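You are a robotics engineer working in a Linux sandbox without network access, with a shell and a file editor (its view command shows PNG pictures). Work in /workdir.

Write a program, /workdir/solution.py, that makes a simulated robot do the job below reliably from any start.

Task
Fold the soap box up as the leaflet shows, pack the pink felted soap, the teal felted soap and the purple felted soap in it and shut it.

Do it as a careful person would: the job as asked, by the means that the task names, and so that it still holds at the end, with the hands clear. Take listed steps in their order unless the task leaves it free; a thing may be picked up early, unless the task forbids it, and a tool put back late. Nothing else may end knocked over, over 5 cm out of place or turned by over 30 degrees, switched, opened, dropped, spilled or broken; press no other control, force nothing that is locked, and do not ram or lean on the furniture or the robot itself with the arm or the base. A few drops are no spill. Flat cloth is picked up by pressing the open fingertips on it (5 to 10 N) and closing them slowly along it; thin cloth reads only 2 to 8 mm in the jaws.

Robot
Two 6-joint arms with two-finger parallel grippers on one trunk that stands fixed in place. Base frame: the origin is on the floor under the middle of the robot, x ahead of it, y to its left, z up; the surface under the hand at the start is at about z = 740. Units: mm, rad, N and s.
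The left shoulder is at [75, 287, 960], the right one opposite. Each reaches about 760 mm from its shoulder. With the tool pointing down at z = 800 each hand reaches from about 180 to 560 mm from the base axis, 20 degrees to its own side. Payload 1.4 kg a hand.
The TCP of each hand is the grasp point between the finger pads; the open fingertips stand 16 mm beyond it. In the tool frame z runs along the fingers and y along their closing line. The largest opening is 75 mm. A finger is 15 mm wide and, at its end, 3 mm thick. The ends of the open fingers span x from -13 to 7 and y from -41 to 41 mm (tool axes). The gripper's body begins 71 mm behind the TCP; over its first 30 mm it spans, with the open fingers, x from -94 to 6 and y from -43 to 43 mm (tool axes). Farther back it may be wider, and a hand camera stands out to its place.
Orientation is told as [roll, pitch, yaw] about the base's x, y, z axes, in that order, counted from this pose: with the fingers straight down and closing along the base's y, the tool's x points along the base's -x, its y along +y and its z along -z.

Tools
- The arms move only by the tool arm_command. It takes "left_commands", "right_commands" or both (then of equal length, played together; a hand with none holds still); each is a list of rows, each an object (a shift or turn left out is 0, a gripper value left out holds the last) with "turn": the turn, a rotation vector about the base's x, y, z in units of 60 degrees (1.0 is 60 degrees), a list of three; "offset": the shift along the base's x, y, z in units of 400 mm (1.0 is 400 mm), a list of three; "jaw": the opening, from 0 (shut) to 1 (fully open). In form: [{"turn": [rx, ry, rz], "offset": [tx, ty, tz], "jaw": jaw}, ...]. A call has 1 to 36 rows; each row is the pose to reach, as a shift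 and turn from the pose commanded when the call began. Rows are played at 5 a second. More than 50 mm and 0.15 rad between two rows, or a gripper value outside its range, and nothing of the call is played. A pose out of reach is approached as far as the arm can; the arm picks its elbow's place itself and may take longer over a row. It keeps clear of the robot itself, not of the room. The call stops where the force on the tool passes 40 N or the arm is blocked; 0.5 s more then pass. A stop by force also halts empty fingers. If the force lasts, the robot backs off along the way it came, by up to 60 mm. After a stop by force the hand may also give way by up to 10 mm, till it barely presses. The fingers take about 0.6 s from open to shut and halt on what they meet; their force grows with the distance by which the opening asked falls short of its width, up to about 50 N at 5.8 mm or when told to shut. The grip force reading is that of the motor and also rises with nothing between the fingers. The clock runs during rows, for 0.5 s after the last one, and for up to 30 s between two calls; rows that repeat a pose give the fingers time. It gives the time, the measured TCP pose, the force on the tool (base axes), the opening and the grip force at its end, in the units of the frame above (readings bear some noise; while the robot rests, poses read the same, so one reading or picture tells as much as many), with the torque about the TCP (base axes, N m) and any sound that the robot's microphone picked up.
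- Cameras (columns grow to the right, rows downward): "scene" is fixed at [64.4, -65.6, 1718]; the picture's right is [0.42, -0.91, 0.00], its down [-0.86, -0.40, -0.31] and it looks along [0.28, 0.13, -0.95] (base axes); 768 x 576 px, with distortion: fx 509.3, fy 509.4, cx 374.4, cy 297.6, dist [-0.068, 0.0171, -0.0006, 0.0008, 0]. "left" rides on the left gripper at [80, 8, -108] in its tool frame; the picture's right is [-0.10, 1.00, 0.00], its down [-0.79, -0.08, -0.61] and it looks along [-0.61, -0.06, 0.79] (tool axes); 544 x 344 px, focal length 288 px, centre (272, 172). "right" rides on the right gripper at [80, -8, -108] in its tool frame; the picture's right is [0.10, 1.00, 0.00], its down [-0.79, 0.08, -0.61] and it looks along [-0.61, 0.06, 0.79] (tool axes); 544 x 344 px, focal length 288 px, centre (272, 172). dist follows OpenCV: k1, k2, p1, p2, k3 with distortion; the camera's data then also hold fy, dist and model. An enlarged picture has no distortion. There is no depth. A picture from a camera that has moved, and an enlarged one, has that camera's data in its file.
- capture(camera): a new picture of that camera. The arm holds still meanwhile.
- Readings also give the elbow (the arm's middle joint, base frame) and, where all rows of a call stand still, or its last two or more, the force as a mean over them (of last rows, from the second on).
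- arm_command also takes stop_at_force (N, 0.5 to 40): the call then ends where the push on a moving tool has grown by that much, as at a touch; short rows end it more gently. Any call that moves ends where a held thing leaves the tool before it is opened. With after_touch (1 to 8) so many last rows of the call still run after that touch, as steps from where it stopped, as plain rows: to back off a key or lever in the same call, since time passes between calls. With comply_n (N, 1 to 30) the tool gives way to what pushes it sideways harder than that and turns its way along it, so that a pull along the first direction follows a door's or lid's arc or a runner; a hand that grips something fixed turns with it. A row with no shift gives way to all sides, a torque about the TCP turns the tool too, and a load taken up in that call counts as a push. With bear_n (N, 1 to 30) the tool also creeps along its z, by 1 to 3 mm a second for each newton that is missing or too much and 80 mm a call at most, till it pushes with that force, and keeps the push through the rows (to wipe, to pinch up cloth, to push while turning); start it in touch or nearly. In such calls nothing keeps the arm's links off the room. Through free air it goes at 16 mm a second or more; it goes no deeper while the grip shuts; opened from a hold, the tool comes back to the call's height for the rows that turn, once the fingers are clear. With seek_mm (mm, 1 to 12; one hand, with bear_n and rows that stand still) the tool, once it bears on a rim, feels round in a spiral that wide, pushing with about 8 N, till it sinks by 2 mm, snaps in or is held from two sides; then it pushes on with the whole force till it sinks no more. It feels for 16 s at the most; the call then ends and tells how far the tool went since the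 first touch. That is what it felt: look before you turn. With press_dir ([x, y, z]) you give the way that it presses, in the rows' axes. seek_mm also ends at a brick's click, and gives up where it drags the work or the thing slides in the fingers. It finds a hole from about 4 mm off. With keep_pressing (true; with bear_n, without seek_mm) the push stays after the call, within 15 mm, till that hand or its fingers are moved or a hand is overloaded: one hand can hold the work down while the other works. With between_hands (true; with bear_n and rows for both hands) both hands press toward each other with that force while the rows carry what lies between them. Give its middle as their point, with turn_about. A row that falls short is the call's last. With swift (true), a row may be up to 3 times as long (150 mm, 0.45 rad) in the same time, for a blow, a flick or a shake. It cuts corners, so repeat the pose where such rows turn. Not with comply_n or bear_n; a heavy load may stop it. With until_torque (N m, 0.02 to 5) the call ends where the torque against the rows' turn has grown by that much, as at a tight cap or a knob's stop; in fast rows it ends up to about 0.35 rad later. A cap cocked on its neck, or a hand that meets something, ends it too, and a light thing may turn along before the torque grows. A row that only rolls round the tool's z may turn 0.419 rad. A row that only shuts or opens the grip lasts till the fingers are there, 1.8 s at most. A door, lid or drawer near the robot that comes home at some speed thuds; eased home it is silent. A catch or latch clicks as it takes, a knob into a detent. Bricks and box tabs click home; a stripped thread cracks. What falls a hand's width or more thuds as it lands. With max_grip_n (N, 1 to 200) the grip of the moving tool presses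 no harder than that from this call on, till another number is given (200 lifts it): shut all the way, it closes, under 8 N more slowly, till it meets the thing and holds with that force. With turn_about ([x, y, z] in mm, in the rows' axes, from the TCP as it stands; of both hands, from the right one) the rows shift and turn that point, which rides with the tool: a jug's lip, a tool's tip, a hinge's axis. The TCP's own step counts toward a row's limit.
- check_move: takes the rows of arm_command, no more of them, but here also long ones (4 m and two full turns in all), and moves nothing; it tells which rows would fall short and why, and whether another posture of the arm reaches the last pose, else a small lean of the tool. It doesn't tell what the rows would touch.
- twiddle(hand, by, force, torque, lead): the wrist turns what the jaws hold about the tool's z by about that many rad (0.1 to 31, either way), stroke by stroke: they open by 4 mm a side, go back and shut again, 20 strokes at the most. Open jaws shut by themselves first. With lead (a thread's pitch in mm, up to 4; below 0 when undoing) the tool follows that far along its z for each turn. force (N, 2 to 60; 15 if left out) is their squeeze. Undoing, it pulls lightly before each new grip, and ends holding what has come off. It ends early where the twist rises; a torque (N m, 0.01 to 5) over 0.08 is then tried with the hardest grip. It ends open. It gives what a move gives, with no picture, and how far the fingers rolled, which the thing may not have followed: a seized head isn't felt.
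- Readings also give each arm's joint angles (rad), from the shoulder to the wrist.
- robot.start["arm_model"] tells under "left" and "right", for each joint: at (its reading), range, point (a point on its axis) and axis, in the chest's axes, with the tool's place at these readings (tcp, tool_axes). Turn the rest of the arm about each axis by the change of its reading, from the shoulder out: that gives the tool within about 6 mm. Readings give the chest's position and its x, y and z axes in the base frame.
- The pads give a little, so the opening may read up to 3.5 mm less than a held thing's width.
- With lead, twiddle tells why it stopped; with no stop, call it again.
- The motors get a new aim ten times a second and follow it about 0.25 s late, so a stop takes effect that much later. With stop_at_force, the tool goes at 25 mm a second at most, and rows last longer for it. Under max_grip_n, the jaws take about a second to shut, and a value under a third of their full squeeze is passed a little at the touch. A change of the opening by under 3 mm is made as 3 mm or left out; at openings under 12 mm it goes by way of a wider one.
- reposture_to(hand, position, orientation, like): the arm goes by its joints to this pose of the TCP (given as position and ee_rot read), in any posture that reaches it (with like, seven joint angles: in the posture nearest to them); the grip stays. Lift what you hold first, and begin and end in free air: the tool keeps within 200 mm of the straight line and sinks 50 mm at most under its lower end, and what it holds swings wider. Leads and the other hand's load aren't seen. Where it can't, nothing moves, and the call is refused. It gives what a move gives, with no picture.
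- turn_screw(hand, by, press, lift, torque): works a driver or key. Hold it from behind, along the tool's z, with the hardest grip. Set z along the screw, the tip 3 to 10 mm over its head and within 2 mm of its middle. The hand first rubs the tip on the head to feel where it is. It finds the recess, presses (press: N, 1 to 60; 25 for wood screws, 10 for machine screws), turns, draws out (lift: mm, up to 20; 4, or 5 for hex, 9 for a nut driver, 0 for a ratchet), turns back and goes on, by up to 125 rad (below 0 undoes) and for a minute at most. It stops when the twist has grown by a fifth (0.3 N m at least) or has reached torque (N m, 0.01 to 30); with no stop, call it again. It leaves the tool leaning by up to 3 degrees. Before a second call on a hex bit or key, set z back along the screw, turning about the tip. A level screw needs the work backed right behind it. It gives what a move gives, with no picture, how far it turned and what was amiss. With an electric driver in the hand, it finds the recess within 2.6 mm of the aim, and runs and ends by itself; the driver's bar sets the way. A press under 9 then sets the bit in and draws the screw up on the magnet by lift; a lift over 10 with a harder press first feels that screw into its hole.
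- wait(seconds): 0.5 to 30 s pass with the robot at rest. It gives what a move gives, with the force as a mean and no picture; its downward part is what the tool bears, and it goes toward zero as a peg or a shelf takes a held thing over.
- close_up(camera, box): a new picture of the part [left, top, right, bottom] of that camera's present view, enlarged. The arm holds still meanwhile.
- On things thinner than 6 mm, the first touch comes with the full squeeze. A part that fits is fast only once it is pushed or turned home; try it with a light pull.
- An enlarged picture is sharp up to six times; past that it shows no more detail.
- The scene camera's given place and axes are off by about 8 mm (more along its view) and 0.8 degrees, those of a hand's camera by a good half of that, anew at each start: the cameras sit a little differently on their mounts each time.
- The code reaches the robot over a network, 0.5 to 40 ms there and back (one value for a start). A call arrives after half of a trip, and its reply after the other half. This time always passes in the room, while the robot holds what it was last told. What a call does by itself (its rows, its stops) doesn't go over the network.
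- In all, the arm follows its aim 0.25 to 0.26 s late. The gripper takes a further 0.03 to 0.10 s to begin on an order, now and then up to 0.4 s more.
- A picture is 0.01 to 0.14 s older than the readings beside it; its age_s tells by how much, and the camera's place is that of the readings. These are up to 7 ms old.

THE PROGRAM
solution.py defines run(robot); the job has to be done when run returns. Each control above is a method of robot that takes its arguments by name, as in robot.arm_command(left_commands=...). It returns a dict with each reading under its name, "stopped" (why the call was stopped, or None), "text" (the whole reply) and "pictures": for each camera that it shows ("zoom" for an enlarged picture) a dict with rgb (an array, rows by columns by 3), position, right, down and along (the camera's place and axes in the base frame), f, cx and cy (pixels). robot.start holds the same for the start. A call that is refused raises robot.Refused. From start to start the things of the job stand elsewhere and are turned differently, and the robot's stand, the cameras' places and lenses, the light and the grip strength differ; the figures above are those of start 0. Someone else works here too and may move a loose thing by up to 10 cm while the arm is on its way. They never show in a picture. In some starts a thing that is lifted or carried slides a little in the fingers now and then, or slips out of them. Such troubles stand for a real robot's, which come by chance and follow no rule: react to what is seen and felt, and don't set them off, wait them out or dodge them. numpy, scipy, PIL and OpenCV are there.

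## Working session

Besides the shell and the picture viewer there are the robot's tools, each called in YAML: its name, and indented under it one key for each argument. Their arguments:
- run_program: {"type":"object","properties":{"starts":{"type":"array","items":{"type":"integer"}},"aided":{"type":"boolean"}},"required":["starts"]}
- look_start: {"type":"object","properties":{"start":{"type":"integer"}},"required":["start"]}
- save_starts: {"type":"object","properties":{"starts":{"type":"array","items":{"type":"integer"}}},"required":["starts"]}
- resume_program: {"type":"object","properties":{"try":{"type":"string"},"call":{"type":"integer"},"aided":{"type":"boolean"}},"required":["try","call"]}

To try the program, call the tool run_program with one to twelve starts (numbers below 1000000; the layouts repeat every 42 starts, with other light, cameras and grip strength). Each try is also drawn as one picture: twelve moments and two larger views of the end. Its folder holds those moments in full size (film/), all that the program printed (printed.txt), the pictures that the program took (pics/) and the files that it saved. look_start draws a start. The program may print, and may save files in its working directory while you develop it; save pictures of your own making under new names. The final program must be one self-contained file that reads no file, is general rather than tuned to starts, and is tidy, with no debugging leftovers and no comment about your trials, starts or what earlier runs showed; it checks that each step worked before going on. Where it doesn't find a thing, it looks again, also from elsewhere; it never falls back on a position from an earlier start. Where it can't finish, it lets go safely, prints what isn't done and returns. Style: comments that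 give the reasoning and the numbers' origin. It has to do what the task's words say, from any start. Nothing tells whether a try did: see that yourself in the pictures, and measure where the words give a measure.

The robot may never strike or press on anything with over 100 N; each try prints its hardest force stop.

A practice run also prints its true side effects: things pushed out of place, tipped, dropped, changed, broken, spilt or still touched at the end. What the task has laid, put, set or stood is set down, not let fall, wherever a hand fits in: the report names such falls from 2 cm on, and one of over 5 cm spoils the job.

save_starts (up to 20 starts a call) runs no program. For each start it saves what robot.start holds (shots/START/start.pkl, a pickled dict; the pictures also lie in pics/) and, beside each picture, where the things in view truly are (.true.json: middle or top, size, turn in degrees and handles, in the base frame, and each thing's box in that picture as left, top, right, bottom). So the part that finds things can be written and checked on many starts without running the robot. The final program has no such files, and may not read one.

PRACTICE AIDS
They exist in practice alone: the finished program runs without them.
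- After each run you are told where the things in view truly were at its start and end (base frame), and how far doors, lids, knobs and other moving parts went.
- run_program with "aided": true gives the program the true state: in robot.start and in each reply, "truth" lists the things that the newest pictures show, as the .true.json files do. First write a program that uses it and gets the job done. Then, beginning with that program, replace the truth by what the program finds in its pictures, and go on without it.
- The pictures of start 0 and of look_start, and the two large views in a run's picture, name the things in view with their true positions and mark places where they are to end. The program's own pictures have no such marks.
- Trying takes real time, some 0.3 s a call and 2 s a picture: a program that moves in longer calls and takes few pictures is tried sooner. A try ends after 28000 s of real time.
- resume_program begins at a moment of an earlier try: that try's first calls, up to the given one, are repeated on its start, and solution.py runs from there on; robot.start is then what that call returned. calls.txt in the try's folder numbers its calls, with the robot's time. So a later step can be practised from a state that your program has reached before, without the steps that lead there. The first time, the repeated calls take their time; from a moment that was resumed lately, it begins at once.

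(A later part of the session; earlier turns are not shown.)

```bash
cd /workdir && cat src/e_plan.py src/h_run.py dev.py
```

```text
# ---------------------------------------------------------------- choosing the arms' places

ENOUGH = 12
Plan = namedtuple("Plan", "margin hand site partners")


def ease(hand, poses, obstacles, opening=75, floor=0):
    """How well an arm can take these poses: the least of its margins, each scaled to millimetres."""
    joints = [pose.joints(hand) for pose in poses]
    if min(map(joint_room, joints)) < 0:
        return -1000, None
    margins, shapes = [], []
    for pose, q in zip(poses, joints):
        loaded, s = pose.command(hand), arm_spheres(hand, q, opening)
        # A straight elbow (its reading under 0.4) has neither reach nor stiffness to spare.
        margins += [200 * (min(joint_room(loaded), joint_room(q), q[2] - 0.4) - 0.03),
                    body_room(arm_spheres(hand, loaded, opening) if pose.force.any() else s),
                    (s[:-8, 2] - s[:-8, 3]).min() - TABLE - floor, gap(s[:-8], obstacles)]
        shapes.append(s)
    return min(margins), shapes


def choose(options, poses, obstacles, opening=75, partners=(), floor=0):
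    """The best of the options (cost, hand, site), judged by the `poses` that a site asks for.

    All of the hand but its fingers has to stay `floor` mm above the table.
    """
    best, top = Plan(-1000, None, None, ()), -1000
    for cost, hand, site in sorted(options, key=lambda option: option[0]):
        if ENOUGH - cost <= top:
            break
        margin, shapes = ease(hand, poses(site), obstacles, opening, floor)
        helpers = []
        for partner in partners:
            if margin - cost > max(top, -30):
                room, press = partner.beside(shapes)
                margin = min(margin, room)
                helpers.append(press)
        if len(helpers) == len(partners) and min(margin, ENOUGH) - cost > top:
            best, top = Plan(margin, hand, site, helpers), min(margin, ENOUGH) - cost
    return best


def feasible(plan, what):
    log('plan', what, plan.margin, plan.hand, *[{k: round(float(v)) for k, v in vars(s).items() if np.isscalar(v) and not isinstance(v, str)} for s in (plan.site, *plan.partners) if s])  #D
    if plan.margin < -6:
        raise Mishap("the arms have no room for " + what)
    return plan


def viewpoints(rig, hand, target):
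    """Poses that show a place to the hand's camera from 300 mm, in the order of the wrist's roll."""
    obstacles, found = rig.obstacles(hand), []
    for tilt, way, spin in np.random.default_rng(0).uniform(0, [40, 360, 360], (700, 3)):
        R = aim(level(way) * sin(tilt) - EZ * cos(tilt), level(spin))
        sight = R @ [-0.61, 0, 0.79]
        pose = Pose(target - 300 * sight, R, (80, 0, -108))
        q = pose.joints(hand)
        if sight[2] < -0.75 and joint_room(q) > 0.15 and rig.clearance(hand, q, obstacles) > 40:
            found.append((q[5] * SIDE[hand], pose))
    return [pose for _, pose in sorted(found, key=lambda pair: pair[0])]


def lowest_corner(R):
    """A fingertip is 14 mm wide: of a leaning one, only a corner touches."""
    return -7 * np.sign(round(R[2, 0], 1))


class Press:
    """Fingertips that press down on a spot of the box. The hand tilts toward `away`; it closes along `spin`."""

    def __init__(self, spot, tilt, away, spin):
        self.spot, self.tilt, self.away, self.spin = spot, tilt, away, spin

    def axes(self, box):
        return box.R @ aim(-EZ * cos(self.tilt) - level(self.away) * sin(self.tilt), level(self.spin))

    def pose(self, box, press=0, up=0, pull=0):
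        R = self.axes(box)
        return Pose(box.world(self.spot) + EZ * up, R, (lowest_corner(R), 0, TIP), pull - EZ * press)


def presses(spots, tilts, aways):
    return [Press(*way) for way in itertools.product(spots, tilts, aways, range(0, 360, 30))]


class Partner:
    """Ways for the other hand to press meanwhile; each is worked out only when it is asked for."""

    def __init__(self, hand, box, fixtures, spots, tilts, aways, press=18, during=slice(None)):
        self.hand, self.box, self.press, self.during = hand, box, press, during
        self.obstacles, self.known = np.vstack([fixtures, card_spheres(box)]), {}
        self.ways = presses(spots, tilts, aways)

    def beside(self, shapes):
        """The margin and the way that suit best beside the working arm."""
        best, worker = (-1000, None), np.vstack(shapes[self.during])
        for way in self.ways:
            if way not in self.known:
                poses = [way.pose(self.box, self.press), way.pose(self.box, 0, 50)]
                margin, own = ease(self.hand, poses, self.obstacles, 0)
                if own and way.spot[2] < WALL:
                    margin = min(margin, gap(own[0][-8:], self.obstacles) + ENOUGH)
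                self.known[way] = margin, own
            margin, own = self.known[way]
            if margin > best[0]:
                best = max(best, (min(margin, gap(own[0], worker) - 10), way), key=lambda pair: pair[0])
                if best[0] >= ENOUGH:
                    break
        return best


def base_holder(hand, box, fixtures, floor=1.5):
    """The left hand holds the base at its back, leaning to the left; the right one the other way round."""
    s = -SIDE[hand]
    return Partner(hand, box, fixtures, [(u, 30 * s, floor) for u in (0, -35, 35)], (30, 42, 18),
                   (90 * s, 60 * s, 120 * s))


class Hinge:
    """Poses astride a crease whose parent lies on the table, `along` mm from the box's middle.

    Places and forces are told as (inward of the crease, up). The hand's top rolls inward, for prising
    by `roll`; it may lean along the crease, and `flip` tells which finger is the inner one.
    """

    def __init__(self, name, along, flip, lean=0, roll=35):
        _, point, axis, _ = PANELS[name]
        self.name, self.along, self.flip, self.lean, self.roll = name, along, flip, lean, roll
        self.axis = vec(*axis, 0)
        self.out = np.cross(EZ, self.axis)
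        self.origin = vec(*point, 0) + abs(self.axis) * along

    def end(self):
        """The panel that has the free edge, and that edge's distance from the crease in the flat blank."""
        steps = np.arange(0.25, 60, 0.5)
        line = (self.origin + steps[:, None] * self.out)[:, :2]
        return max(((n, steps[inside(PANELS[n][3], line)].max(initial=0) + 0.25) for n in NAMES), key=lambda e: e[1])

    def place(self, x):
        """Inward and up for a point in box coordinates."""
        return vec((self.origin - x) @ self.out, x[2])

    def edge(self, box):
        """How far out the free edge stands, and at what angle."""
        name, width = self.end
        inward, up = self.place(box.point(name, *(self.origin + self.out * width)[:2]))
        return -inward, np.degrees(np.arctan2(up - CARD / 2, -inward))

    def tip(self, box, place, roll, opening=0, finger=-1, force=(0, 0), lean=None):
        """The inner (-1) or the outer (1) fingertip is at this place and pushes with this force."""
        R = box.R @ turn(self.axis, roll) @ turn(self.out, self.lean if lean is None else lean)
        R = R @ aim(-EZ, self.out * self.flip)
        return Pose(box.world(self.origin - self.out * place[0] + EZ * place[1]), R,
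                    (lowest_corner(R), finger * self.flip * opening / 2, TIP),
                    EZ * force[1] - box.R @ self.out * force[0])

    def pose(self, box, inward, up, roll, opening, press=0, share=0, shove=0):
        """The inner fingertip is at this place; the outer one bears this `share` of the press."""
        pose = self.tip(box, (inward, up), roll, opening, -1, (shove, -press))
        aside = EY * self.flip * opening * share
        return Pose(pose.x + pose.R @ aside, pose.R, pose.at + aside, pose.force)

    def above(self, box):
        return self.pose(box, 30, 110, -3, 75)

    def felt(self, rig, hand, finger=-1):
        """Where a fingertip really is."""
        return self.place(rig.box.local(rig.pose(hand, (0, finger * self.flip * rig.opening(hand) / 2, TIP)).x))


def hinges(name, hands, alongs=(0,), leans=(0, 15, -15, 28, -28), rolls=(35,)):
    return [(abs(lean) / 4 + abs(along - alongs[0]) / 20 + (35 - roll) / 2 + (flip < 0) / 2, hand,
             Hinge(name, along, flip, lean, roll))
            for hand, along, flip, lean, roll in itertools.product(hands, alongs, (1, -1), leans, rolls)]


def heading(angle):
    """Inward and up along a panel that has risen by this angle."""
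    return vec(-cos(angle), sin(angle))


# ---------------------------------------------------------------- the job

ATTEMPTS = 5


def locate_box(rig):
    """Searches all the bench for the box, with the arms out of the way."""
    rig.park()
    try:
        return rig.observe(mm=25)
    except Mishap:
        spot = find_box(rig.look("scene"), rig.box)
    log('find_box', *spot)  #D
    if spot.quality < 0.5:
        raise Mishap("the box is not to be seen")
    rig.belief.put(Box(spot.xy, spot.yaw, rig.box.angles))
    rig.observe(mm=30, deg=6)


def survey(rig):
    """Finds the blank and the leaflet, and calibrates each arm by three looks at the blank."""
    rig.belief = Belief()
    rig.park()
    view = rig.look("scene")
    leaflet, blank = find_leaflet(view), find_box(view, rig.box)
    log('survey', *leaflet, *blank)  #D
    if blank.quality < 0.5:
        raise Mishap("the blank is not to be seen")
    if leaflet.quality > 0.6:
        rig.fixtures = leaflet_spheres(leaflet)
    rig.belief.put(Box(blank.xy, blank.yaw))
    rig.edge = free_bench(view, rig.box)[0]
    rig.observe(mm=30, deg=6)
    for hand in HANDS:
        poses = viewpoints(rig, hand, rig.box.world([0, 0, 0]))
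        for share in (0.03, 0.5, 0.97):
            rig.travel(hand, poses[int(share * len(poses))], jaw=75)
            view = rig.look(hand)
            tips = finger_tips(view)
            if share < 0.5 and tips is not None:
                rig.belief.learn_mount(view, tips)
            rig.belief = rig.belief.fitted([view], reaches=(24, 16, 10, 6, 4, 3, 3))
            found, total = agreement(rig.box, [view])
            log(' calibrate', hand, found, total, np.degrees(rig.belief.offsets(hand)), rig.box.xy)  #D
            if found < 0.55 * total:
                raise Mishap("the blank is not where it was")
        rig.park(hand)
    view = rig.overview()
    found, total = agreement(rig.box, [view])
    log(' check', found, total)  #D
    if found < 0.55 * total:
        raise Mishap("the blank has been moved")
    view = rig.look("scene")
    leaflet, rig.edge = find_leaflet(view), free_bench(view, rig.box)[0]
    log(' edge', rig.edge, *leaflet)  #D
    if leaflet.quality > 0.6:
        rig.fixtures = leaflet_spheres(leaflet)


def back_off(rig):
    """Lets go of the card and takes both hands out of the way, as far as that can be done."""
    rig.holding.clear()
    for hand in HANDS:
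        if rig.pose(hand).x[2] < TABLE + 230:
            with contextlib.suppress(Mishap, rig.robot.Refused):
                rig.move(hand, rig.pose(hand))
                draw_out(rig, hand, min(rig.opening(hand) + 16, 75), 45, 20)
    for hand in HANDS * 2:
        with contextlib.suppress(Mishap, rig.robot.Refused):
            rig.park(hand)


def persist(rig, step, *arguments):
    """Does a step; after a mishap it backs off, finds the box again and goes on from what it sees."""
    for attempt in range(ATTEMPTS):
        try:
            if attempt and step is not survey:
                locate_box(rig)
            return step(rig, *arguments)
        except (Mishap, rig.robot.Refused) as mishap:
            reason = mishap
            log('MISHAP', rig.robot.n, str(mishap)[:200])  #D
            back_off(rig)
    raise GiveUp(reason)


STEPS = [("finding the blank", survey),
         *((f"the {side} side wall", fold_upright, side) for side in ("near", "far")),
         *((f"the {side} {end} ear", fold_ear, f"{side} {end} ear") for end in ("front", "back") for side in ("far", "near")),
         ("the front wall", fold_front),
         ("the back wall", fold_back),
         *((f"the {side} wing", fold_upright, side + " wing") for side in ("near", "far")),
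         ("the flap", fold_flap),
         ("packing the soaps", pack),
         ("shutting the lid", shut)]


def run(robot):
    return dev_run(robot, globals())  #D
    rig = Rig(robot)
    for done, (_, *step) in enumerate(STEPS):
        try:
            persist(rig, *step)
        except GiveUp as reason:
            print(f"Stopped because {reason}. Not done: {', '.join(name for name, *_ in STEPS[done:])}.")
            return
    back_off(rig)
    print("The box is folded, packed and shut.")
import pickle,time,sys,traceback
import numpy as np,cv2
np.set_printoptions(precision=1,suppress=True,linewidth=200)
from card import NAMES as _N
TN={'soap box '+v:k.replace('F',' front ear').replace('B',' back ear').replace('W',' wing') for k,v in _N.items()}
class D: out=None;last={};n=0;t0=time.process_time()
def log(*a):
    if D.out is None: D.out=open('log.txt','w')
    print(*[round(float(x),1) if isinstance(x,(float,np.floating)) else x for x in a],file=D.out,flush=True)
class Spy:
    """logs odd texts, counts calls, keeps truth"""
    def __init__(s,r,n=0): s._r=r;s.n=n;s.start=r.start;s.T={};s.Refused=r.Refused;s.note(r.start)
    def note(s,d):
        s.new={t['name']:t for t in d.get('truth',[])};s.T.update(s.new)
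    def __getattr__(s,k):
        def f(**kw):
            d=getattr(s._r,k)(**kw);s.n+=1
            if k in('capture','close_up'): s.note(d)
            else:
                x=[l[:200].replace('; the commanded pose is now the measured one','') for l in d['text'].split('\n') if not l.startswith(('left_','right_','chest','t:','stops so far','left joints allow','right joints allow'))]
                if x and k=='arm_command': log('  TEXT',s.n,x)
            return d
        return f
short=lambda k:''.join(w[0] for w in k.split()).upper() if ' ' in k else k
def true_angles(rig): return {TN[k]:t['now'] for k,t in rig.robot.T.items() if k in TN}
def truth(rig,tag='',cam=None):
    if cam and rig.robot.T: rig.robot.capture(camera=cam)
    b=rig.robot.T.get('soap box');a=true_angles(rig);ch={k:v for k,v in a.items() if abs(v-D.last.get(k,0))>1.5};D.last.update(ch)
    log(rig.robot.n,tag,'(%d %d %d%s)'%(*b['centre'][:2],b['yaw'],' tilt %d'%b['tilt'] if b.get('tilt') else '') if b else '',' '.join(f'{short(k)}={v:.0f}' for k,v in ch.items()))
def pack_view(v):
    d={k:x for k,x in v.__dict__.items() if k not in('tan','light')};d['rgb']=cv2.imencode('.png',np.clip(v.rgb,0,255).astype(np.uint8))[1];d['covered']=cv2.imencode('.png',v.covered)[1];return d
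def unpack(d,View):
    v=View.__new__(View);v.__dict__.update(d);s=v.rgb=cv2.imdecode(d['rgb'],1).astype(np.float32);v.covered=cv2.imdecode(d['covered'],0)
    v.tan=s[...,0]-s[...,1];v.light=s[...,0]+s[...,1]+8;return v
def seen(rig,views,new,ratio):
    b=new.box;T=true_angles(rig);U=[n for c in rig.unsure for n in c]
    pickle.dump(([pack_view(v) for v in views],rig.belief.__dict__,dict(rig.unsure),T,rig.robot.T.get('soap box')),open(f'v{rig.robot.n:04d}.pkl','wb'))
    odd=' '.join('!%s=%.0f'%(short(k),b.angles[k]) for k in T if abs(T[k]-b.angles[k])>6 and k not in U)
    truth(rig,'  seen %.0f %.0f %.0f %s %s %.2f |'%(*b.xy,b.yaw,' '.join('%s=%.0f'%(short(k),b.angles[k]) for k in U),odd,ratio))
class Box_: pass
def keep(rig,name):
    d={k:v for k,v in rig.__dict__.items() if k!='robot'};d['reading']={k:v for k,v in rig.reading.items() if k!='pictures'}
    class P(pickle.Pickler):
        def persistent_id(s,o): return o.__name__ if isinstance(o,type) and o.__module__==type(rig).__module__ else None
    P(open(name+'.pkl','wb')).dump((d,rig.robot.n));log('KEEP',name,'call',rig.robot.n,'cpu %d'%(time.process_time()-D.t0))
def restore(robot,path,G):
    class U(pickle.Unpickler):
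        def persistent_load(s,k): return G[k]
    d,n=U(open('/workdir/runs/'+path+'.pkl','rb')).load();rig=G['Rig'].__new__(G['Rig']);rig.__dict__.update(d);rig.robot=Spy(robot,n);return rig
def offline(path,G):
    D.out=sys.stdout;return restore(type('R',(),{'start':{},'Refused':0}),path,G)
def overlay(G,box,view,name,s=2):
    im=cv2.resize(np.clip(view.rgb,0,255).astype(np.uint8),None,fx=s,fy=s,interpolation=cv2.INTER_CUBIC)
    _,_,px,_,backed=G['visible_edges'](box,view)
    for p,b in zip(px,backed): cv2.circle(im,tuple(int(round(x)) for x in (p+.5)*s-.5),1,(0,80,255) if b else (255,0,0),-1)
    cv2.imwrite(name,im[...,::-1])
def dev_run(robot,G):
    import json,os
    cfg=json.load(open('/workdir/cfg.json'));first=0;G['ATTEMPTS']=cfg.get('attempts',2)
    if 'resume' in cfg:
        a,b=cfg['resume'].split('/');rig=restore(robot,(a if '_' in a else a+'_'+os.getcwd().split('_')[-1])+'/'+b,G);first=cfg['step']
        if 'code' in cfg: exec(open('/workdir/'+cfg['code']).read(),G|{'rig':rig})
    else: rig=G['Rig'](Spy(robot))
    for k,(name,*step) in enumerate(G['STEPS']):
        if k<first or k>cfg.get('last',99): continue
        log('STEP',k,name)
        try: G['persist'](rig,*step)
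        except G['GiveUp'] as e: log('GIVEUP',e);return
        except Exception: log('CRASH',traceback.format_exc()[-900:]);return
        keep(rig,'s%d'%k)
    if 'last' not in cfg: G['back_off'](rig);rig.wait(5);truth(rig,'END','scene');log('DONE t',rig.reading['t'])

def trace(rig,hands):
    from scipy.spatial.transform import Rotation
    if not hasattr(D,'tr'): D.tr=open('trace.txt','w')
    who=[f.name for f in traceback.extract_stack() if f.name not in('trace','together','follow','move','grip')][-1]
    f=lambda x:' '.join('%5.1f'%k for k in x);b=rig.box
    for h in hands:
        g=rig.goal[h];p=rig.pose(h,g.at)
        print('%d %-10s %s goal %s off %s turn %s F %s push %s jaw %.0f/%.1f %.0fN |%.0f|'%(rig.robot.n,who[:10],h[0],f(b.local(g.x)),f((p.x-g.x)@b.R),f(np.degrees(Rotation.from_matrix(p.R@g.R.T).as_rotvec())@b.R),f(g.force@b.R),f(rig.push(h,g.at)@b.R),rig.jaw[h],rig.opening(h),rig.reading[h+'_gripper_force'],np.linalg.norm(rig.reading[h+'_contact_force'])),file=D.tr,flush=True)
```

```bash
cd /workdir && cat src/f_fold.py
```

```text
# ---------------------------------------------------------------- what all steps share

def hover(rig, hand, pose):
    """Brings one hand over its work and the other out of sight, and looks; not again if it has just done so."""
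    goal = rig.goal[hand]
    if rig.fresh != hand or np.linalg.norm(goal.x - pose.x) > 25 or np.linalg.norm(rotvec(goal.R @ pose.R.T)) > 0.2:
        rig.park(OTHER[hand])
        rig.travel(hand, pose, jaw=75)
        rig.observe(hand)
        rig.fresh = hand


def draw_out(rig, hand, opening=None, back=30, up=25):
    """Opens the fingers, takes the load off the arm and draws them out."""
    rig.holding.pop(hand, None)
    if opening is not None:
        rig.grip(hand, opening)
    here = rig.pose(hand)
    rig.move(hand, here, here.withdrawn(back, up), speed=15)


def hold_down(rig, hand, way, press=18):
    """The blank weighs less than its creases push with: the other hand has to keep it on the table."""
    box = rig.box
    rig.travel(hand, way.pose(box, up=50), jaw=0)
    rig.move(hand, way.pose(box, up=8))
    rig.settle(hand)
    rig.move(hand, way.pose(box), way.pose(box, 4), way.pose(box, press), speed=5)
    rig.holding[hand] = rig.goal[hand]


def pinch(rig, hand):
    """Shuts the fingers on the card, which then reads 2 mm thick."""
    if not 0.8 < rig.grip(hand, 0, rows=5) < 8:
        raise Mishap("the fingers have missed the card")


def between(low, high):
    return np.arange(low, high + 1, 3.0)


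# ---------------------------------------------------------------- making room

def overhang(box, edge):
    """How far the base or the lid comes nearer than 15 mm to the bench's edge; fingers press there."""
    return edge + 15 - box.world([(-HALF, -HALF, 0), (-HALF, HALF, 0), (-82, 240, 0), (0, 297, 0)])[:, 0].min()


def part_way(a, b, f):
    return Box(a.xy + (b.xy - a.xy) * f, a.yaw + (b.yaw - a.yaw) * f, a.angles)


def grab(hinge, box, up=0):
    """The fingers are astride a standing side wall, their tips at half its height."""
    return hinge.tip(box, (0, 25 + up), 0, 0, 0)


def drag(rig, target, side):
    """Pinches a side wall and draws the box along by it, 3 mm lifted."""
    def poses(hinge):
        return [grab(hinge, box, up) for box in (rig.box, target) for up in (0, 80)]

    obstacles = np.vstack([rig.fixtures, card_spheres(rig.box, side), card_spheres(target, side)])
    _, hand, hinge, _ = feasible(choose(hinges(side, HANDS, (0, -30, 30)), poses, obstacles, 44), "moving the box")
    hover(rig, hand, grab(hinge, rig.box, 90))
    box = rig.box
    rig.move(hand, grab(hinge, box, 35), jaw=44)
    rig.move(hand, grab(hinge, box))
    rig.settle(hand, 1.5)
    pinch(rig, hand)
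    rig.move(hand, *(grab(hinge, part_way(box, target, f), 3) for f in np.linspace(0, 1, 5)), speed=8, rate=2)
    rig.settle(hand, 1.5)
    rig.move(hand, grab(hinge, target))
    rig.belief.put(target)
    rig.unsure[side,] = between(box.angles[side] - 6, 93)
    draw_out(rig, hand, 44, 0, 80)


def slide(rig, target):
    """Presses on the flat blank and slides it: that takes 0.37 of the press, and fingers hold on it up to 0.5."""
    def poses(way):
        pull = 3.7 * unit([*(target.xy - rig.box.xy), 0])
        return [way.pose(rig.box, up=110), way.pose(rig.box, 10, 0, pull), way.pose(target, 10, 0, pull)]

    options = [(way.tilt / 4, hand, way) for hand in HANDS
               for way in presses([(0, 0, 1.5), (-45, 0, 1.5), (0, 215, 1.5)], (0, 14, 28), range(90, 271, 45))]
    _, hand, way, _ = feasible(choose(options, poses, np.vstack([rig.fixtures, card_spheres(rig.box)]), 0), "moving the blank")
    hover(rig, hand, poses(way)[0])
    hold_down(rig, hand, way, 10)
    rig.move(hand, *poses(way)[1:], way.pose(target, 10), speed=6)
    moved = rig.pose(hand, rig.goal[hand].at).x - way.pose(rig.box).x
    rig.belief.put(Box(rig.box.xy + moved[:2], rig.box.yaw, rig.box.angles))
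    draw_out(rig, hand, back=40)


def make_room(rig, margin):
    """Moves the box to a free place where the arms have room for a step, if it is not at such a place."""
    for _ in range(2):
        box, home = rig.box, rig.home
        sides = [side for side in ("near", "far") if box.angles[side] > 60]
        best, top = None, min(margin(box, rig.fixtures), 6 - overhang(box, rig.edge))
        # Once there is a wall to take it by, the box is kept near the best place that has been found.
        strayed = sides and (home is None or np.linalg.norm(box.xy - home.xy) > 30 or abs(box.yaw - home.yaw) > 8)
        if top > 0 and not strayed:
            return
        rig.park()
        rig.observe()
        box, room, top = rig.box, free_bench(rig.look("scene"), rig.box)[1], min(top, 0)
        least, tried = min(room(card_points(box)).min() - 4, 22), 0
        # Both arms work best on a box that lies square, a little to the left.
        places = sorted(itertools.product(range(340, 530, 15), range(20, 290, 15), range(-24, 25, 4) if sides else [box.yaw]),
                        key=lambda p: np.linalg.norm((vec(*p) - [385, 125, -4]) / [1, 2, 0.3]))
        for place in (Box(p[:2], p[2], box.angles) for p in places):
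            if overhang(place, rig.edge) > 0 or room(card_points(place)).min() < 22:
                continue
            if min(room(card_points(part_way(box, place, f))).min() for f in (0.25, 0.5, 0.75)) >= least:
                tried += 1
                if (found := margin(place, rig.fixtures)) > top + 3:
                    best, top = place, found
                if top > 6 or tried > 40:
                    break
        log('room', tried, top, least, best and (best.xy, best.yaw))  #D
        if sides:
            rig.home = best or box
        if best is None or (np.linalg.norm(best.xy - box.xy) < 8 and abs(best.yaw - box.yaw) < 2):
            return
        drag(rig, best, sides[0]) if sides else slide(rig, best)
        rig.park()
        rig.observe(mm=25)


# ---------------------------------------------------------------- folding a panel up from the table

ALONGS = (dict.fromkeys(("near", "far"), (0, -30, 30, -60, 60)) | dict.fromkeys(("near wing", "far wing"), (215, 200, 235))
          | dict.fromkeys(("top", "flap"), (0, -15, 15)))


def prise(rig, hand, hinge):
    """One fingertip presses beside the crease; the other catches the free edge, and the hand rolls it up.

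    The edge slips off at 35 to 50 degrees, so each stroke gains some 8 degrees.
    """
    box = rig.box
    reach = hinge.edge(box)[0]
    wide, near, tight = reach + 17, reach + 5, reach + 2
    rig.move(hand, hinge.pose(box, 10, 9, -3, wide), speed=10, jaw=wide)
    rig.settle(hand)
    rig.move(hand, *(hinge.pose(box, 10, 2.5, -3, wide, press, 0.25) for press in (0, 4)), speed=4)
    rig.grip(hand, near, rows=2)
    rig.move(hand, hinge.pose(box, 4, 2.5, -3, near, 4, 0.25), hinge.pose(box, 4, 2.5, -3, near, 14, 0.25, 2), speed=5)
    rig.grip(hand, reach - 1)
    rig.move(hand, hinge.pose(box, 2, 4, hinge.roll, tight, 14, 0, 2), rate=2, speed=8)
    rig.wait(3)
    rig.move(hand, hinge.pose(box, 2, 4, 18, tight, 5), hinge.pose(box, 2, 6, 18, tight), rate=5)
    draw_out(rig, hand, reach + 13)


def stand_up(rig, hand, hinge):
    """Closes on a prised panel close to its crease, which stands it up; returns how high the tips then are."""
    box = rig.box
    opening = hinge.edge(box)[0] + 18
    rig.move(hand, hinge.pose(box, 10, 9, -5, opening), speed=10, jaw=opening)
    rig.settle(hand)
    rig.move(hand, hinge.pose(box, 9, 4, -5, opening, 2), speed=4)
    jaws = np.linspace(opening, 12, 8)[1:]
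    rig.follow(hand, [hinge.pose(box, 3 + 6 * w / opening, 4 + 6 * (1 - w / opening), -5, w, 2) for w in jaws], jaws)
    pinch(rig, hand)
    return float(np.clip(hinge.felt(rig, hand)[1], 4, 40))


def bend(rig, hand, hinge, height, roll):
    """Rolls a pinched panel over its crease, holds it there and brings it back upright."""
    def at(angle, press=2.5):
        return hinge.pose(rig.box, height * sin(angle) + 1.4 * cos(angle), height * cos(angle), angle, 2.5, press)

    rig.move(hand, *map(at, np.linspace(0, roll, 4)), speed=8)
    rig.wait(4)
    rig.move(hand, at(roll / 2, 2), at(0, 1), rate=6)


def overbend(rig, hand, hinge):
    bend(rig, hand, hinge, stand_up(rig, hand, hinge), 38)
    draw_out(rig, hand, 56)


def flatten(rig, hand, hinge, goal):
    """One fingertip stands well inside the crease; the other draws the panel in and leads it down on an arc.

    Card and fingers are thick and give, so the panel gets some 15 degrees less far than `goal`.
    """
    box, roll, press = rig.box, 32, 15
    inward = min(hinge.end[1] + 8, 65 - hinge.edge(box)[0])
    radius = inward * sin(roll)

    def at(opening, press):
        """Closing takes the outer tip straight to the arc; there the hand has to roll back to keep it on it."""
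        on_arc = np.degrees(np.arccos(min((inward ** 2 + opening ** 2 - radius ** 2) / (2 * inward * opening), 1)))
        share = np.interp(opening, [inward - radius, 60], [0.35, 0])
        return hinge.pose(box, inward, 4, roll if opening > inward * cos(roll) else on_arc, opening, press * (1 + share), share, 2)

    rig.move(hand, hinge.pose(box, inward, hinge.end[1] + 15, 4, 75), hinge.pose(box, inward, 9, 4, 75), speed=10)
    rig.settle(hand)
    rig.move(hand, *(hinge.pose(box, inward, 2.5, 4, 75, f) for f in (0, 4, press)), speed=4)
    rig.move(hand, at(75, press), rate=3)
    # The jaws take steps of 3 mm and are a row ahead of the arm.
    narrow = np.linalg.norm(radius * heading(goal) - [inward, 0])
    jaws = np.r_[np.linspace(75, narrow, int((75 - narrow) / 3.05) + 1), [narrow] * 3]
    rig.follow(hand, [at(w, press) for w in jaws[1:]], jaws[:-1])
    rig.wait(8)
    truth(rig, f'flat {hinge.felt(rig, hand)} {hinge.felt(rig, hand, 1)}', hand)  #D
    jaws = np.linspace(narrow, 75, 10)
    rig.follow(hand, [at(w, press * 0.7) for w in jaws[1:]], jaws[:-1])
    rig.move(hand, hinge.pose(box, inward, 5, 15, 75), jaw=75)
    draw_out(rig, hand)




def plan_stroke(box, fixtures, name, stroke):
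    def poses(hinge):
        ends = {prise: [(10, 2, -3, 64, 14, 0.25, 2), (2, 4, hinge.roll, 50, 14, 0, 2)],
                overbend: [(10, 4, -5, 64, 3), (8, 8, 38, 0, 2.5)],
                flatten: [(50, 2, 4, 75, 15), (55, 4, 32, 75, 15, 0, 2), (55, 4, 28, 36, 20, 0.3, 2)]}
        return [hinge.pose(box, *end) for end in ends[stroke]] + [hinge.above(box)]

    # A leaning fingertip meets the flat card's edge with its corner and rides over it.
    ways = ((0, 7, -7), (35, 27, 20)) if stroke is prise else ()
    return choose(hinges(name, HANDS, ALONGS[name], *ways), poses, np.vstack([fixtures, card_spheres(box, name)]))


def work_panel(rig, name, stroke, *arguments):
    """Looks, makes one stroke and looks at what it has done."""
    make_room(rig, lambda box, fixtures: plan_stroke(box, fixtures, name, stroke).margin)
    _, hand, hinge, _ = feasible(plan_stroke(rig.box, rig.fixtures, name, stroke), "the " + name)
    hover(rig, hand, hinge.above(rig.box))
    angle = rig.box.angles[name]
    rig.unsure[name,] = between(angle - 3, angle + 24 if stroke is prise else 105)
    for ear in (name + " front ear", name + " back ear"):
        # The ears of a flattened wall meet the card below and are bent outward.
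        if ear in PANELS and stroke is flatten:
            rig.unsure[ear,] = between(-45, 9)
    stroke(rig, hand, hinge, *arguments)
    hover(rig, hand, hinge.above(rig.box))


def prise_up(rig, name, angle):
    """Prises until the panel's edge stands high enough for a finger to get under it."""
    for _ in range(4):
        if rig.box.angles[name] < angle:
            work_panel(rig, name, prise)


def fold_upright(rig, name):
    """Makes a side wall or a wing stay at a right angle."""
    prise_up(rig, name, 25)
    if rig.box.angles[name] < 55:
        work_panel(rig, name, overbend)
    for goal in (166, 172, 178):
        if 45 < rig.box.angles[name] < 86:
            work_panel(rig, name, flatten, goal)
    if rig.box.angles[name] < 83:
        raise Mishap("the " + name + " panel does not stay up")


# ---------------------------------------------------------------- the ears

class Sweep(Press):
    """Shut fingertips, 28 mm above the table, push an ear round at 40 mm from its crease."""

    def __init__(self, name, tilt, away, spin):
        self.far, self.back = 1 if "far" in name else -1, 1 if "back" in name else -1
        super().__init__(vec(HALF * self.far, 83.2 * self.back, 28), tilt, away, spin)

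    def way(self, angle):
        return vec(-self.far * sin(angle), self.back * cos(angle), 0)

    def at(self, box, offset, force=np.zeros(3)):
        return Pose(box.world(self.spot + offset), self.axes(box), force=box.R @ force)

    def behind(self, box, angle, force=0, clear=0):
        """A hand that leans over the ear meets its upper edge, 19 mm above the tips."""
        normal = self.way(angle + 90)
        clear += 7 + max(level(self.away) @ normal, 0) * 19 * np.tan(np.radians(self.tilt))
        return self.at(box, self.way(angle) * 40 - normal * clear, normal * force)

    def above(self, box, angle):
        return self.behind(box, angle, clear=14).shifted(EZ * 85)

    def beside_wall(self, box, along, outside):
        return self.at(box, self.way(180) * along + self.way(-90) * outside)


def plan_ear(box, fixtures, name):
    hand, start = "right" if "front" in name else "left", box.angles[name]

    def poses(sweep):
        return [sweep.above(box, min(start, 0)), sweep.behind(box, start, clear=14), sweep.behind(box, 80, 1),
                sweep.behind(box, 160, 2), sweep.beside_wall(box, 25, 30)]

    sweeps = [Sweep(name, *way) for way in itertools.product((10, 22, 34, 44), range(0, 360, 45), range(0, 360, 30))]
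    # At the end the hand should lean away from the ear, and the fingers' straight edge should face it.
    options = [(s.tilt / 10 + max(level(s.away) @ s.way(240), 0) * s.tilt / 5 + 2 - 2 * s.axes(Box((0, 0), 0))[:, 0] @ s.way(240),
                hand, s) for s in sweeps if level(s.away)[1] * SIDE[hand] < 0.1]
    return choose(options, poses, fixtures, 0, [base_holder(OTHER[hand], box, fixtures)], 50)


def fold_ear(rig, name):
    """Pushes an ear round, which opens its side wall by some degrees, and then pushes that wall back up."""
    # The front wall pushes its ears the last degrees; the back wall would jam on them.
    goal, enough = (152, 76) if "front" in name else (160, 84)
    for extra in (0, 8, 16):
        if rig.box.angles[name] > enough:
            return
        make_room(rig, lambda box, fixtures: plan_ear(box, fixtures, name).margin)
        _, hand, sweep, (holder,) = feasible(plan_ear(rig.box, rig.fixtures, name), "the " + name)
        hover(rig, hand, sweep.above(rig.box, min(rig.box.angles[name], 0)))
        box, side = rig.box, PANELS[name][0]
        start = box.angles[name]
        hold_down(rig, OTHER[hand], holder)
        rig.unsure = {(side,): between(72, 93), (name,): between(start - 3, 108)}
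        rig.move(hand, sweep.above(box, start), jaw=0)
        rig.move(hand, sweep.behind(box, start, clear=14), speed=15)
        rig.move(hand, *(sweep.behind(box, a, max(a, 0) / 130) for a in np.linspace(start, goal + extra, 14)), speed=8)
        rig.wait(6)
        truth(rig, f'swept {box.local(rig.pose(hand).x) - box.local(rig.goal[hand].x)}', hand)  #D
        rig.move(hand, *(sweep.behind(box, a) for a in (140, 110, 80, 50)), sweep.beside_wall(box, -25, 30),
                 sweep.beside_wall(box, 25, 30))
        truth(rig, 'back', hand)  #D
        # The ear's lower edge meets the base at 91 degrees and stops the wall there.
        rig.move(hand, sweep.beside_wall(box, 25, -6), sweep.beside_wall(box, 25, -6), sweep.beside_wall(box, 25, 25), speed=6)
        draw_out(rig, OTHER[hand], back=40)
        hover(rig, hand, sweep.above(rig.box, 0))
    if rig.box.angles[name] < enough - 6:
        raise Mishap("the " + name + " does not stay in")


# ---------------------------------------------------------------- the front wall

FRONT = ("front", "top", "inner")
# How the three creases may stand: prised, pinched or carried, sprung back from the slots, or locked.
FRONT_STATES = ([(0, top, 0) for top in between(0, 45)] + [(front, 25, 16) for front in between(0, 72)]
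                + [(front, *end) for front in between(39, 75) for end in ((32, 75), (55, 55))] + [(90, 90, 90)])
# The outer fingertip's height on the wall, the hand's roll outward and the opening, as the inner
# finger takes the inner wall over the top and down.
ROLL = [(30, 45, 45), (30, 30, 42), (30, 15, 39), (29, 5, 35), (25, 0, 28), (21, 0, 20), (20, 0, 13), (20, 0, 10)]


def carry_front(hinge, box, depth, count=20):
    """The pinched inner wall stays upright while it draws the front wall up."""
    return [hinge.tip(box, vec(0, CARD / 2 + depth) + WALL * heading(a) + 7 * heading(a / 2 + 45), 0, 0, 0,
                      heading(a + 90) * min(a / 10, 3)) for a in np.linspace(0, 85, count)]


def on_front(hinge, box, height, roll, opening, force=(0, 0), outside=1.4):
    """The outer fingertip is on the standing front wall, or that far outside it."""
    return hinge.tip(box, (-outside, height), -roll, opening, 1, force)


def plan_front(box, fixtures):
    def poses(hinge):
        return ([hinge.above(box), *carry_front(hinge, box, 25, 3), on_front(hinge, box, 30, 55, 46, outside=88)]
                + [on_front(hinge, box, *stage, (5, -8)) for stage in ((32, 55, 46), ROLL[2], (8, 0, 10))])

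    ridge = Partner("left", box.changed(dict.fromkeys(FRONT, 90)), fixtures, [(66, -82, 53), (-66, -82, 53)],
                    (33, 42, 22), (60, 90, 120, 30, 150), 28, slice(-1, None))
    return choose(hinges("front", ["right"], leans=(24, -24, 32, -32, 15, -15)), poses, fixtures, 50,
                  [base_holder("left", box, fixtures), ridge], 22)


def raise_front(rig, hinge):
    poses = carry_front(hinge, rig.box, max(stand_up(rig, "right", Hinge("top", 0, hinge.flip, hinge.lean)) - 8, 0))
    rig.move("right", *poses)
    rig.wait(5)
    truth(rig, 'carried', 'right')  #D
    rig.move("right", *poses[:10:-1], poses[11].pushing())
    draw_out(rig, "right", 30, 60, 0)


def roll_front(rig, hinge):
    """The outer finger pushes the wall up against the ears; the inner one comes over and closes on it."""
    box, down = rig.box, 3
    start = on_front(hinge, box, 30, 55, 46, outside=88)
    rig.travel("right", start.withdrawn(15, 15), jaw=46)
    rig.move("right", start, on_front(hinge, box, 31, 55, 46, outside=25), on_front(hinge, box, 32, 55, 46, (5, -3)), speed=8)
    for height, roll, opening in ROLL:
        for _ in range(3):
            pose = on_front(hinge, box, height, roll, opening, (6 if opening > 15 else 3, -down))
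            rig.move("right", pose, jaw=opening, rate=3, speed=6)
            # The card lifts the hand; what it lifts it with is pushed back in the next move.
            enough = down == 19 or hinge.felt(rig, "right", 1)[1] < height + 7
            down = np.clip(-rig.push("right", pose.at)[2], 3, 19)
            if enough:
                break
        truth(rig, f'roll {roll} {opening} {hinge.felt(rig, "right", 1)} {down:.0f}', 'right')  #D
    # Without the holder, a level push would slide the box away.
    here = rig.pose("right", pose.at)
    rig.move("right", here.pushing(-EZ * 5))


def lock_front(rig, ridge):
    """A press on the wall's top sets the tabs on their slots; they go in as the jaws ease."""
    draw_out(rig, "left", back=40)
    box, rig.heard = rig.box, ""
    rig.travel("left", ridge.pose(box, up=45))
    rig.move("left", ridge.pose(box, up=10))
    rig.settle("left")
    for press in (20, 28, 34):
        rig.move("left", ridge.pose(box, 2), ridge.pose(box, press), speed=4)
        truth(rig, f'ridge {press} {box.local(rig.pose("left").x)}', 'right')  #D
        for opening in (7, 12):
            rig.grip("right", opening)
            truth(rig, f'jaws {opening}', 'right')  #D
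        if "click" in rig.heard:
            break
    draw_out(rig, "left", back=40)
    draw_out(rig, "right", 30, 60, 0)


def fold_front(rig):
    for _ in range(3):
        if rig.box.angles["front"] < 15:
            prise_up(rig, "top", 23)
        make_room(rig, lambda box, fixtures: plan_front(box, fixtures).margin)
        _, hand, hinge, (holder, ridge) = feasible(plan_front(rig.box, rig.fixtures), "the front wall")
        hover(rig, hand, hinge.above(rig.box))
        if rig.box.angles["front"] > 82:
            return
        hold_down(rig, "left", holder)
        rig.unsure[FRONT] = FRONT_STATES
        if rig.box.angles["front"] < 25:
            raise_front(rig, hinge)
            rig.belief.angles |= dict(zip(FRONT, (40, 25, 16)))
        roll_front(rig, hinge)
        keep(rig, 'rolled')  #D
        rig.belief.angles |= dict.fromkeys(FRONT + ("near front ear", "far front ear", "near", "far"), 90)
        lock_front(rig, ridge)
        hover(rig, hand, hinge.above(rig.box))
        if rig.box.angles["front"] > 82:
            rig.belief.angles |= dict.fromkeys(FRONT, 90)
            return
    raise Mishap("the tabs do not stay in their slots")


# ---------------------------------------------------------------- the back wall and the lid

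LID = 163.5
BACK = ("back", "lid")


def by_flap(hinge, box, depth, back, lid, roll, force=0):
    """The fingers pinch the flap `depth` mm from its crease, with the back wall and the lid at these angles."""
    place = vec(WALL + LID, CARD / 2) + WALL * heading(back) + LID * heading(back + lid) + depth * heading(90 + roll)
    return hinge.tip(box, place, roll, 0, 0, heading(back + lid + 90) * force)


def lid_arc(hinge, box, depth, end, force, count):
    """From the table to `end`: the back wall's angle, the lid's and the hand's roll."""
    return [by_flap(hinge, box, depth, *angles, force * min(angles[0] / 20, 1))
            for angles in np.linspace((0, 0, 0), end, count)]


def plan_lift(box, fixtures, ends, bent, floor=1.5):
    """The left hand lifts the lid to the first of the `ends` that it can; the right one holds the box."""
    def poses(site):
        hinge, end = site
        return [hinge.above(box), by_flap(hinge, box, 10, 0, 0, bent), *lid_arc(hinge, box, 10, end, 1.2, 5)]

    options = [(cost + 3 * k, hand, (hinge, end)) for cost, hand, hinge in hinges("flap", ["left"])
               for k, end in enumerate(ends)]
    return choose(options, poses, fixtures, 30, [base_holder("right", box, fixtures, floor)])


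def plan_back(box, fixtures):
    return plan_lift(box, fixtures, [(90, 22, 15), (88, 10, 10), (80, 10, 10)], 0)


def fold_back(rig):
    """Carries the back wall up by the lid's flap, to crease it, and lays the lid down again for its wings."""
    prise_up(rig, "flap", 22)
    make_room(rig, lambda box, fixtures: plan_back(box, fixtures).margin)
    _, hand, (hinge, end), (holder,) = feasible(plan_back(rig.box, rig.fixtures), "the back wall")
    hover(rig, hand, hinge.above(rig.box))
    hold_down(rig, "right", holder)
    rig.unsure = {BACK: [(a, a / 2) for a in between(0, 24)], ("flap",): between(9, 84)}
    poses = lid_arc(hinge, rig.box, stand_up(rig, hand, hinge) - 1, end, 1.2, 30)
    rig.move(hand, *poses, speed=20)
    rig.wait(3)
    truth(rig, 'back up', 'scene')  #D
    if rig.opening(hand) < 0.8:
        raise Mishap("the flap has slipped from the fingers")
    rig.move(hand, *(pose.pushing(-0.3 * pose.force) for pose in poses[::-1]), speed=20)
    draw_out(rig, hand, 56)
    draw_out(rig, "right", back=40)
    hover(rig, hand, hinge.above(rig.box))


def plan_flap(box, fixtures, floor=1.5):
    # The hand rolls with the lid, so that the flap keeps its 72 degrees.
    return plan_lift(box, fixtures, [(back, back / 8, back * 9 / 8 - 18) for back in (75, 65, 55)], 40, floor)


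def lid_height(box):
    return box.point("lid", 0, 297)[2]


def fold_flap(rig, floor=1.5):
    """Bends the flap in and lifts the lid by it, so that it stays high enough for a finger to get under it.

    The flap is left at about 74 degrees: its spring against the front wall is what keeps the lid shut.
    """
    for _ in range(3):
        if lid_height(rig.box) > 28 and rig.box.angles["flap"] > 55:
            return
        prise_up(rig, "flap", 22)
        if not rig.seated:
            make_room(rig, room_to_finish)
        _, hand, (hinge, end), (holder,) = feasible(plan_flap(rig.box, rig.fixtures, floor), "the lid")
        hover(rig, hand, hinge.above(rig.box))
        hold_down(rig, "right", holder, 18 if floor < 5 else 10)
        rig.unsure = {BACK: [(a, lid) for a in between(0, 60) for lid in (a / 8, a / 2)], ("flap",): between(30, 90)}
        height = stand_up(rig, hand, hinge)
        bend(rig, hand, hinge, height, 40)
        poses = lid_arc(hinge, rig.box, height - 1, end, 0.8, 16)
        rig.move(hand, *poses, speed=20)
        rig.wait(6)
        truth(rig, 'lid up', 'scene')  #D
        rig.move(hand, *poses[:6:-1], poses[6].pushing(), speed=20)
        draw_out(rig, hand, 40, 50, 0)
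        draw_out(rig, "right", back=40)
        rig.park()
        rig.observe()
    if lid_height(rig.box) < 18:
        raise Mishap("the lid does not stay off the table")
```

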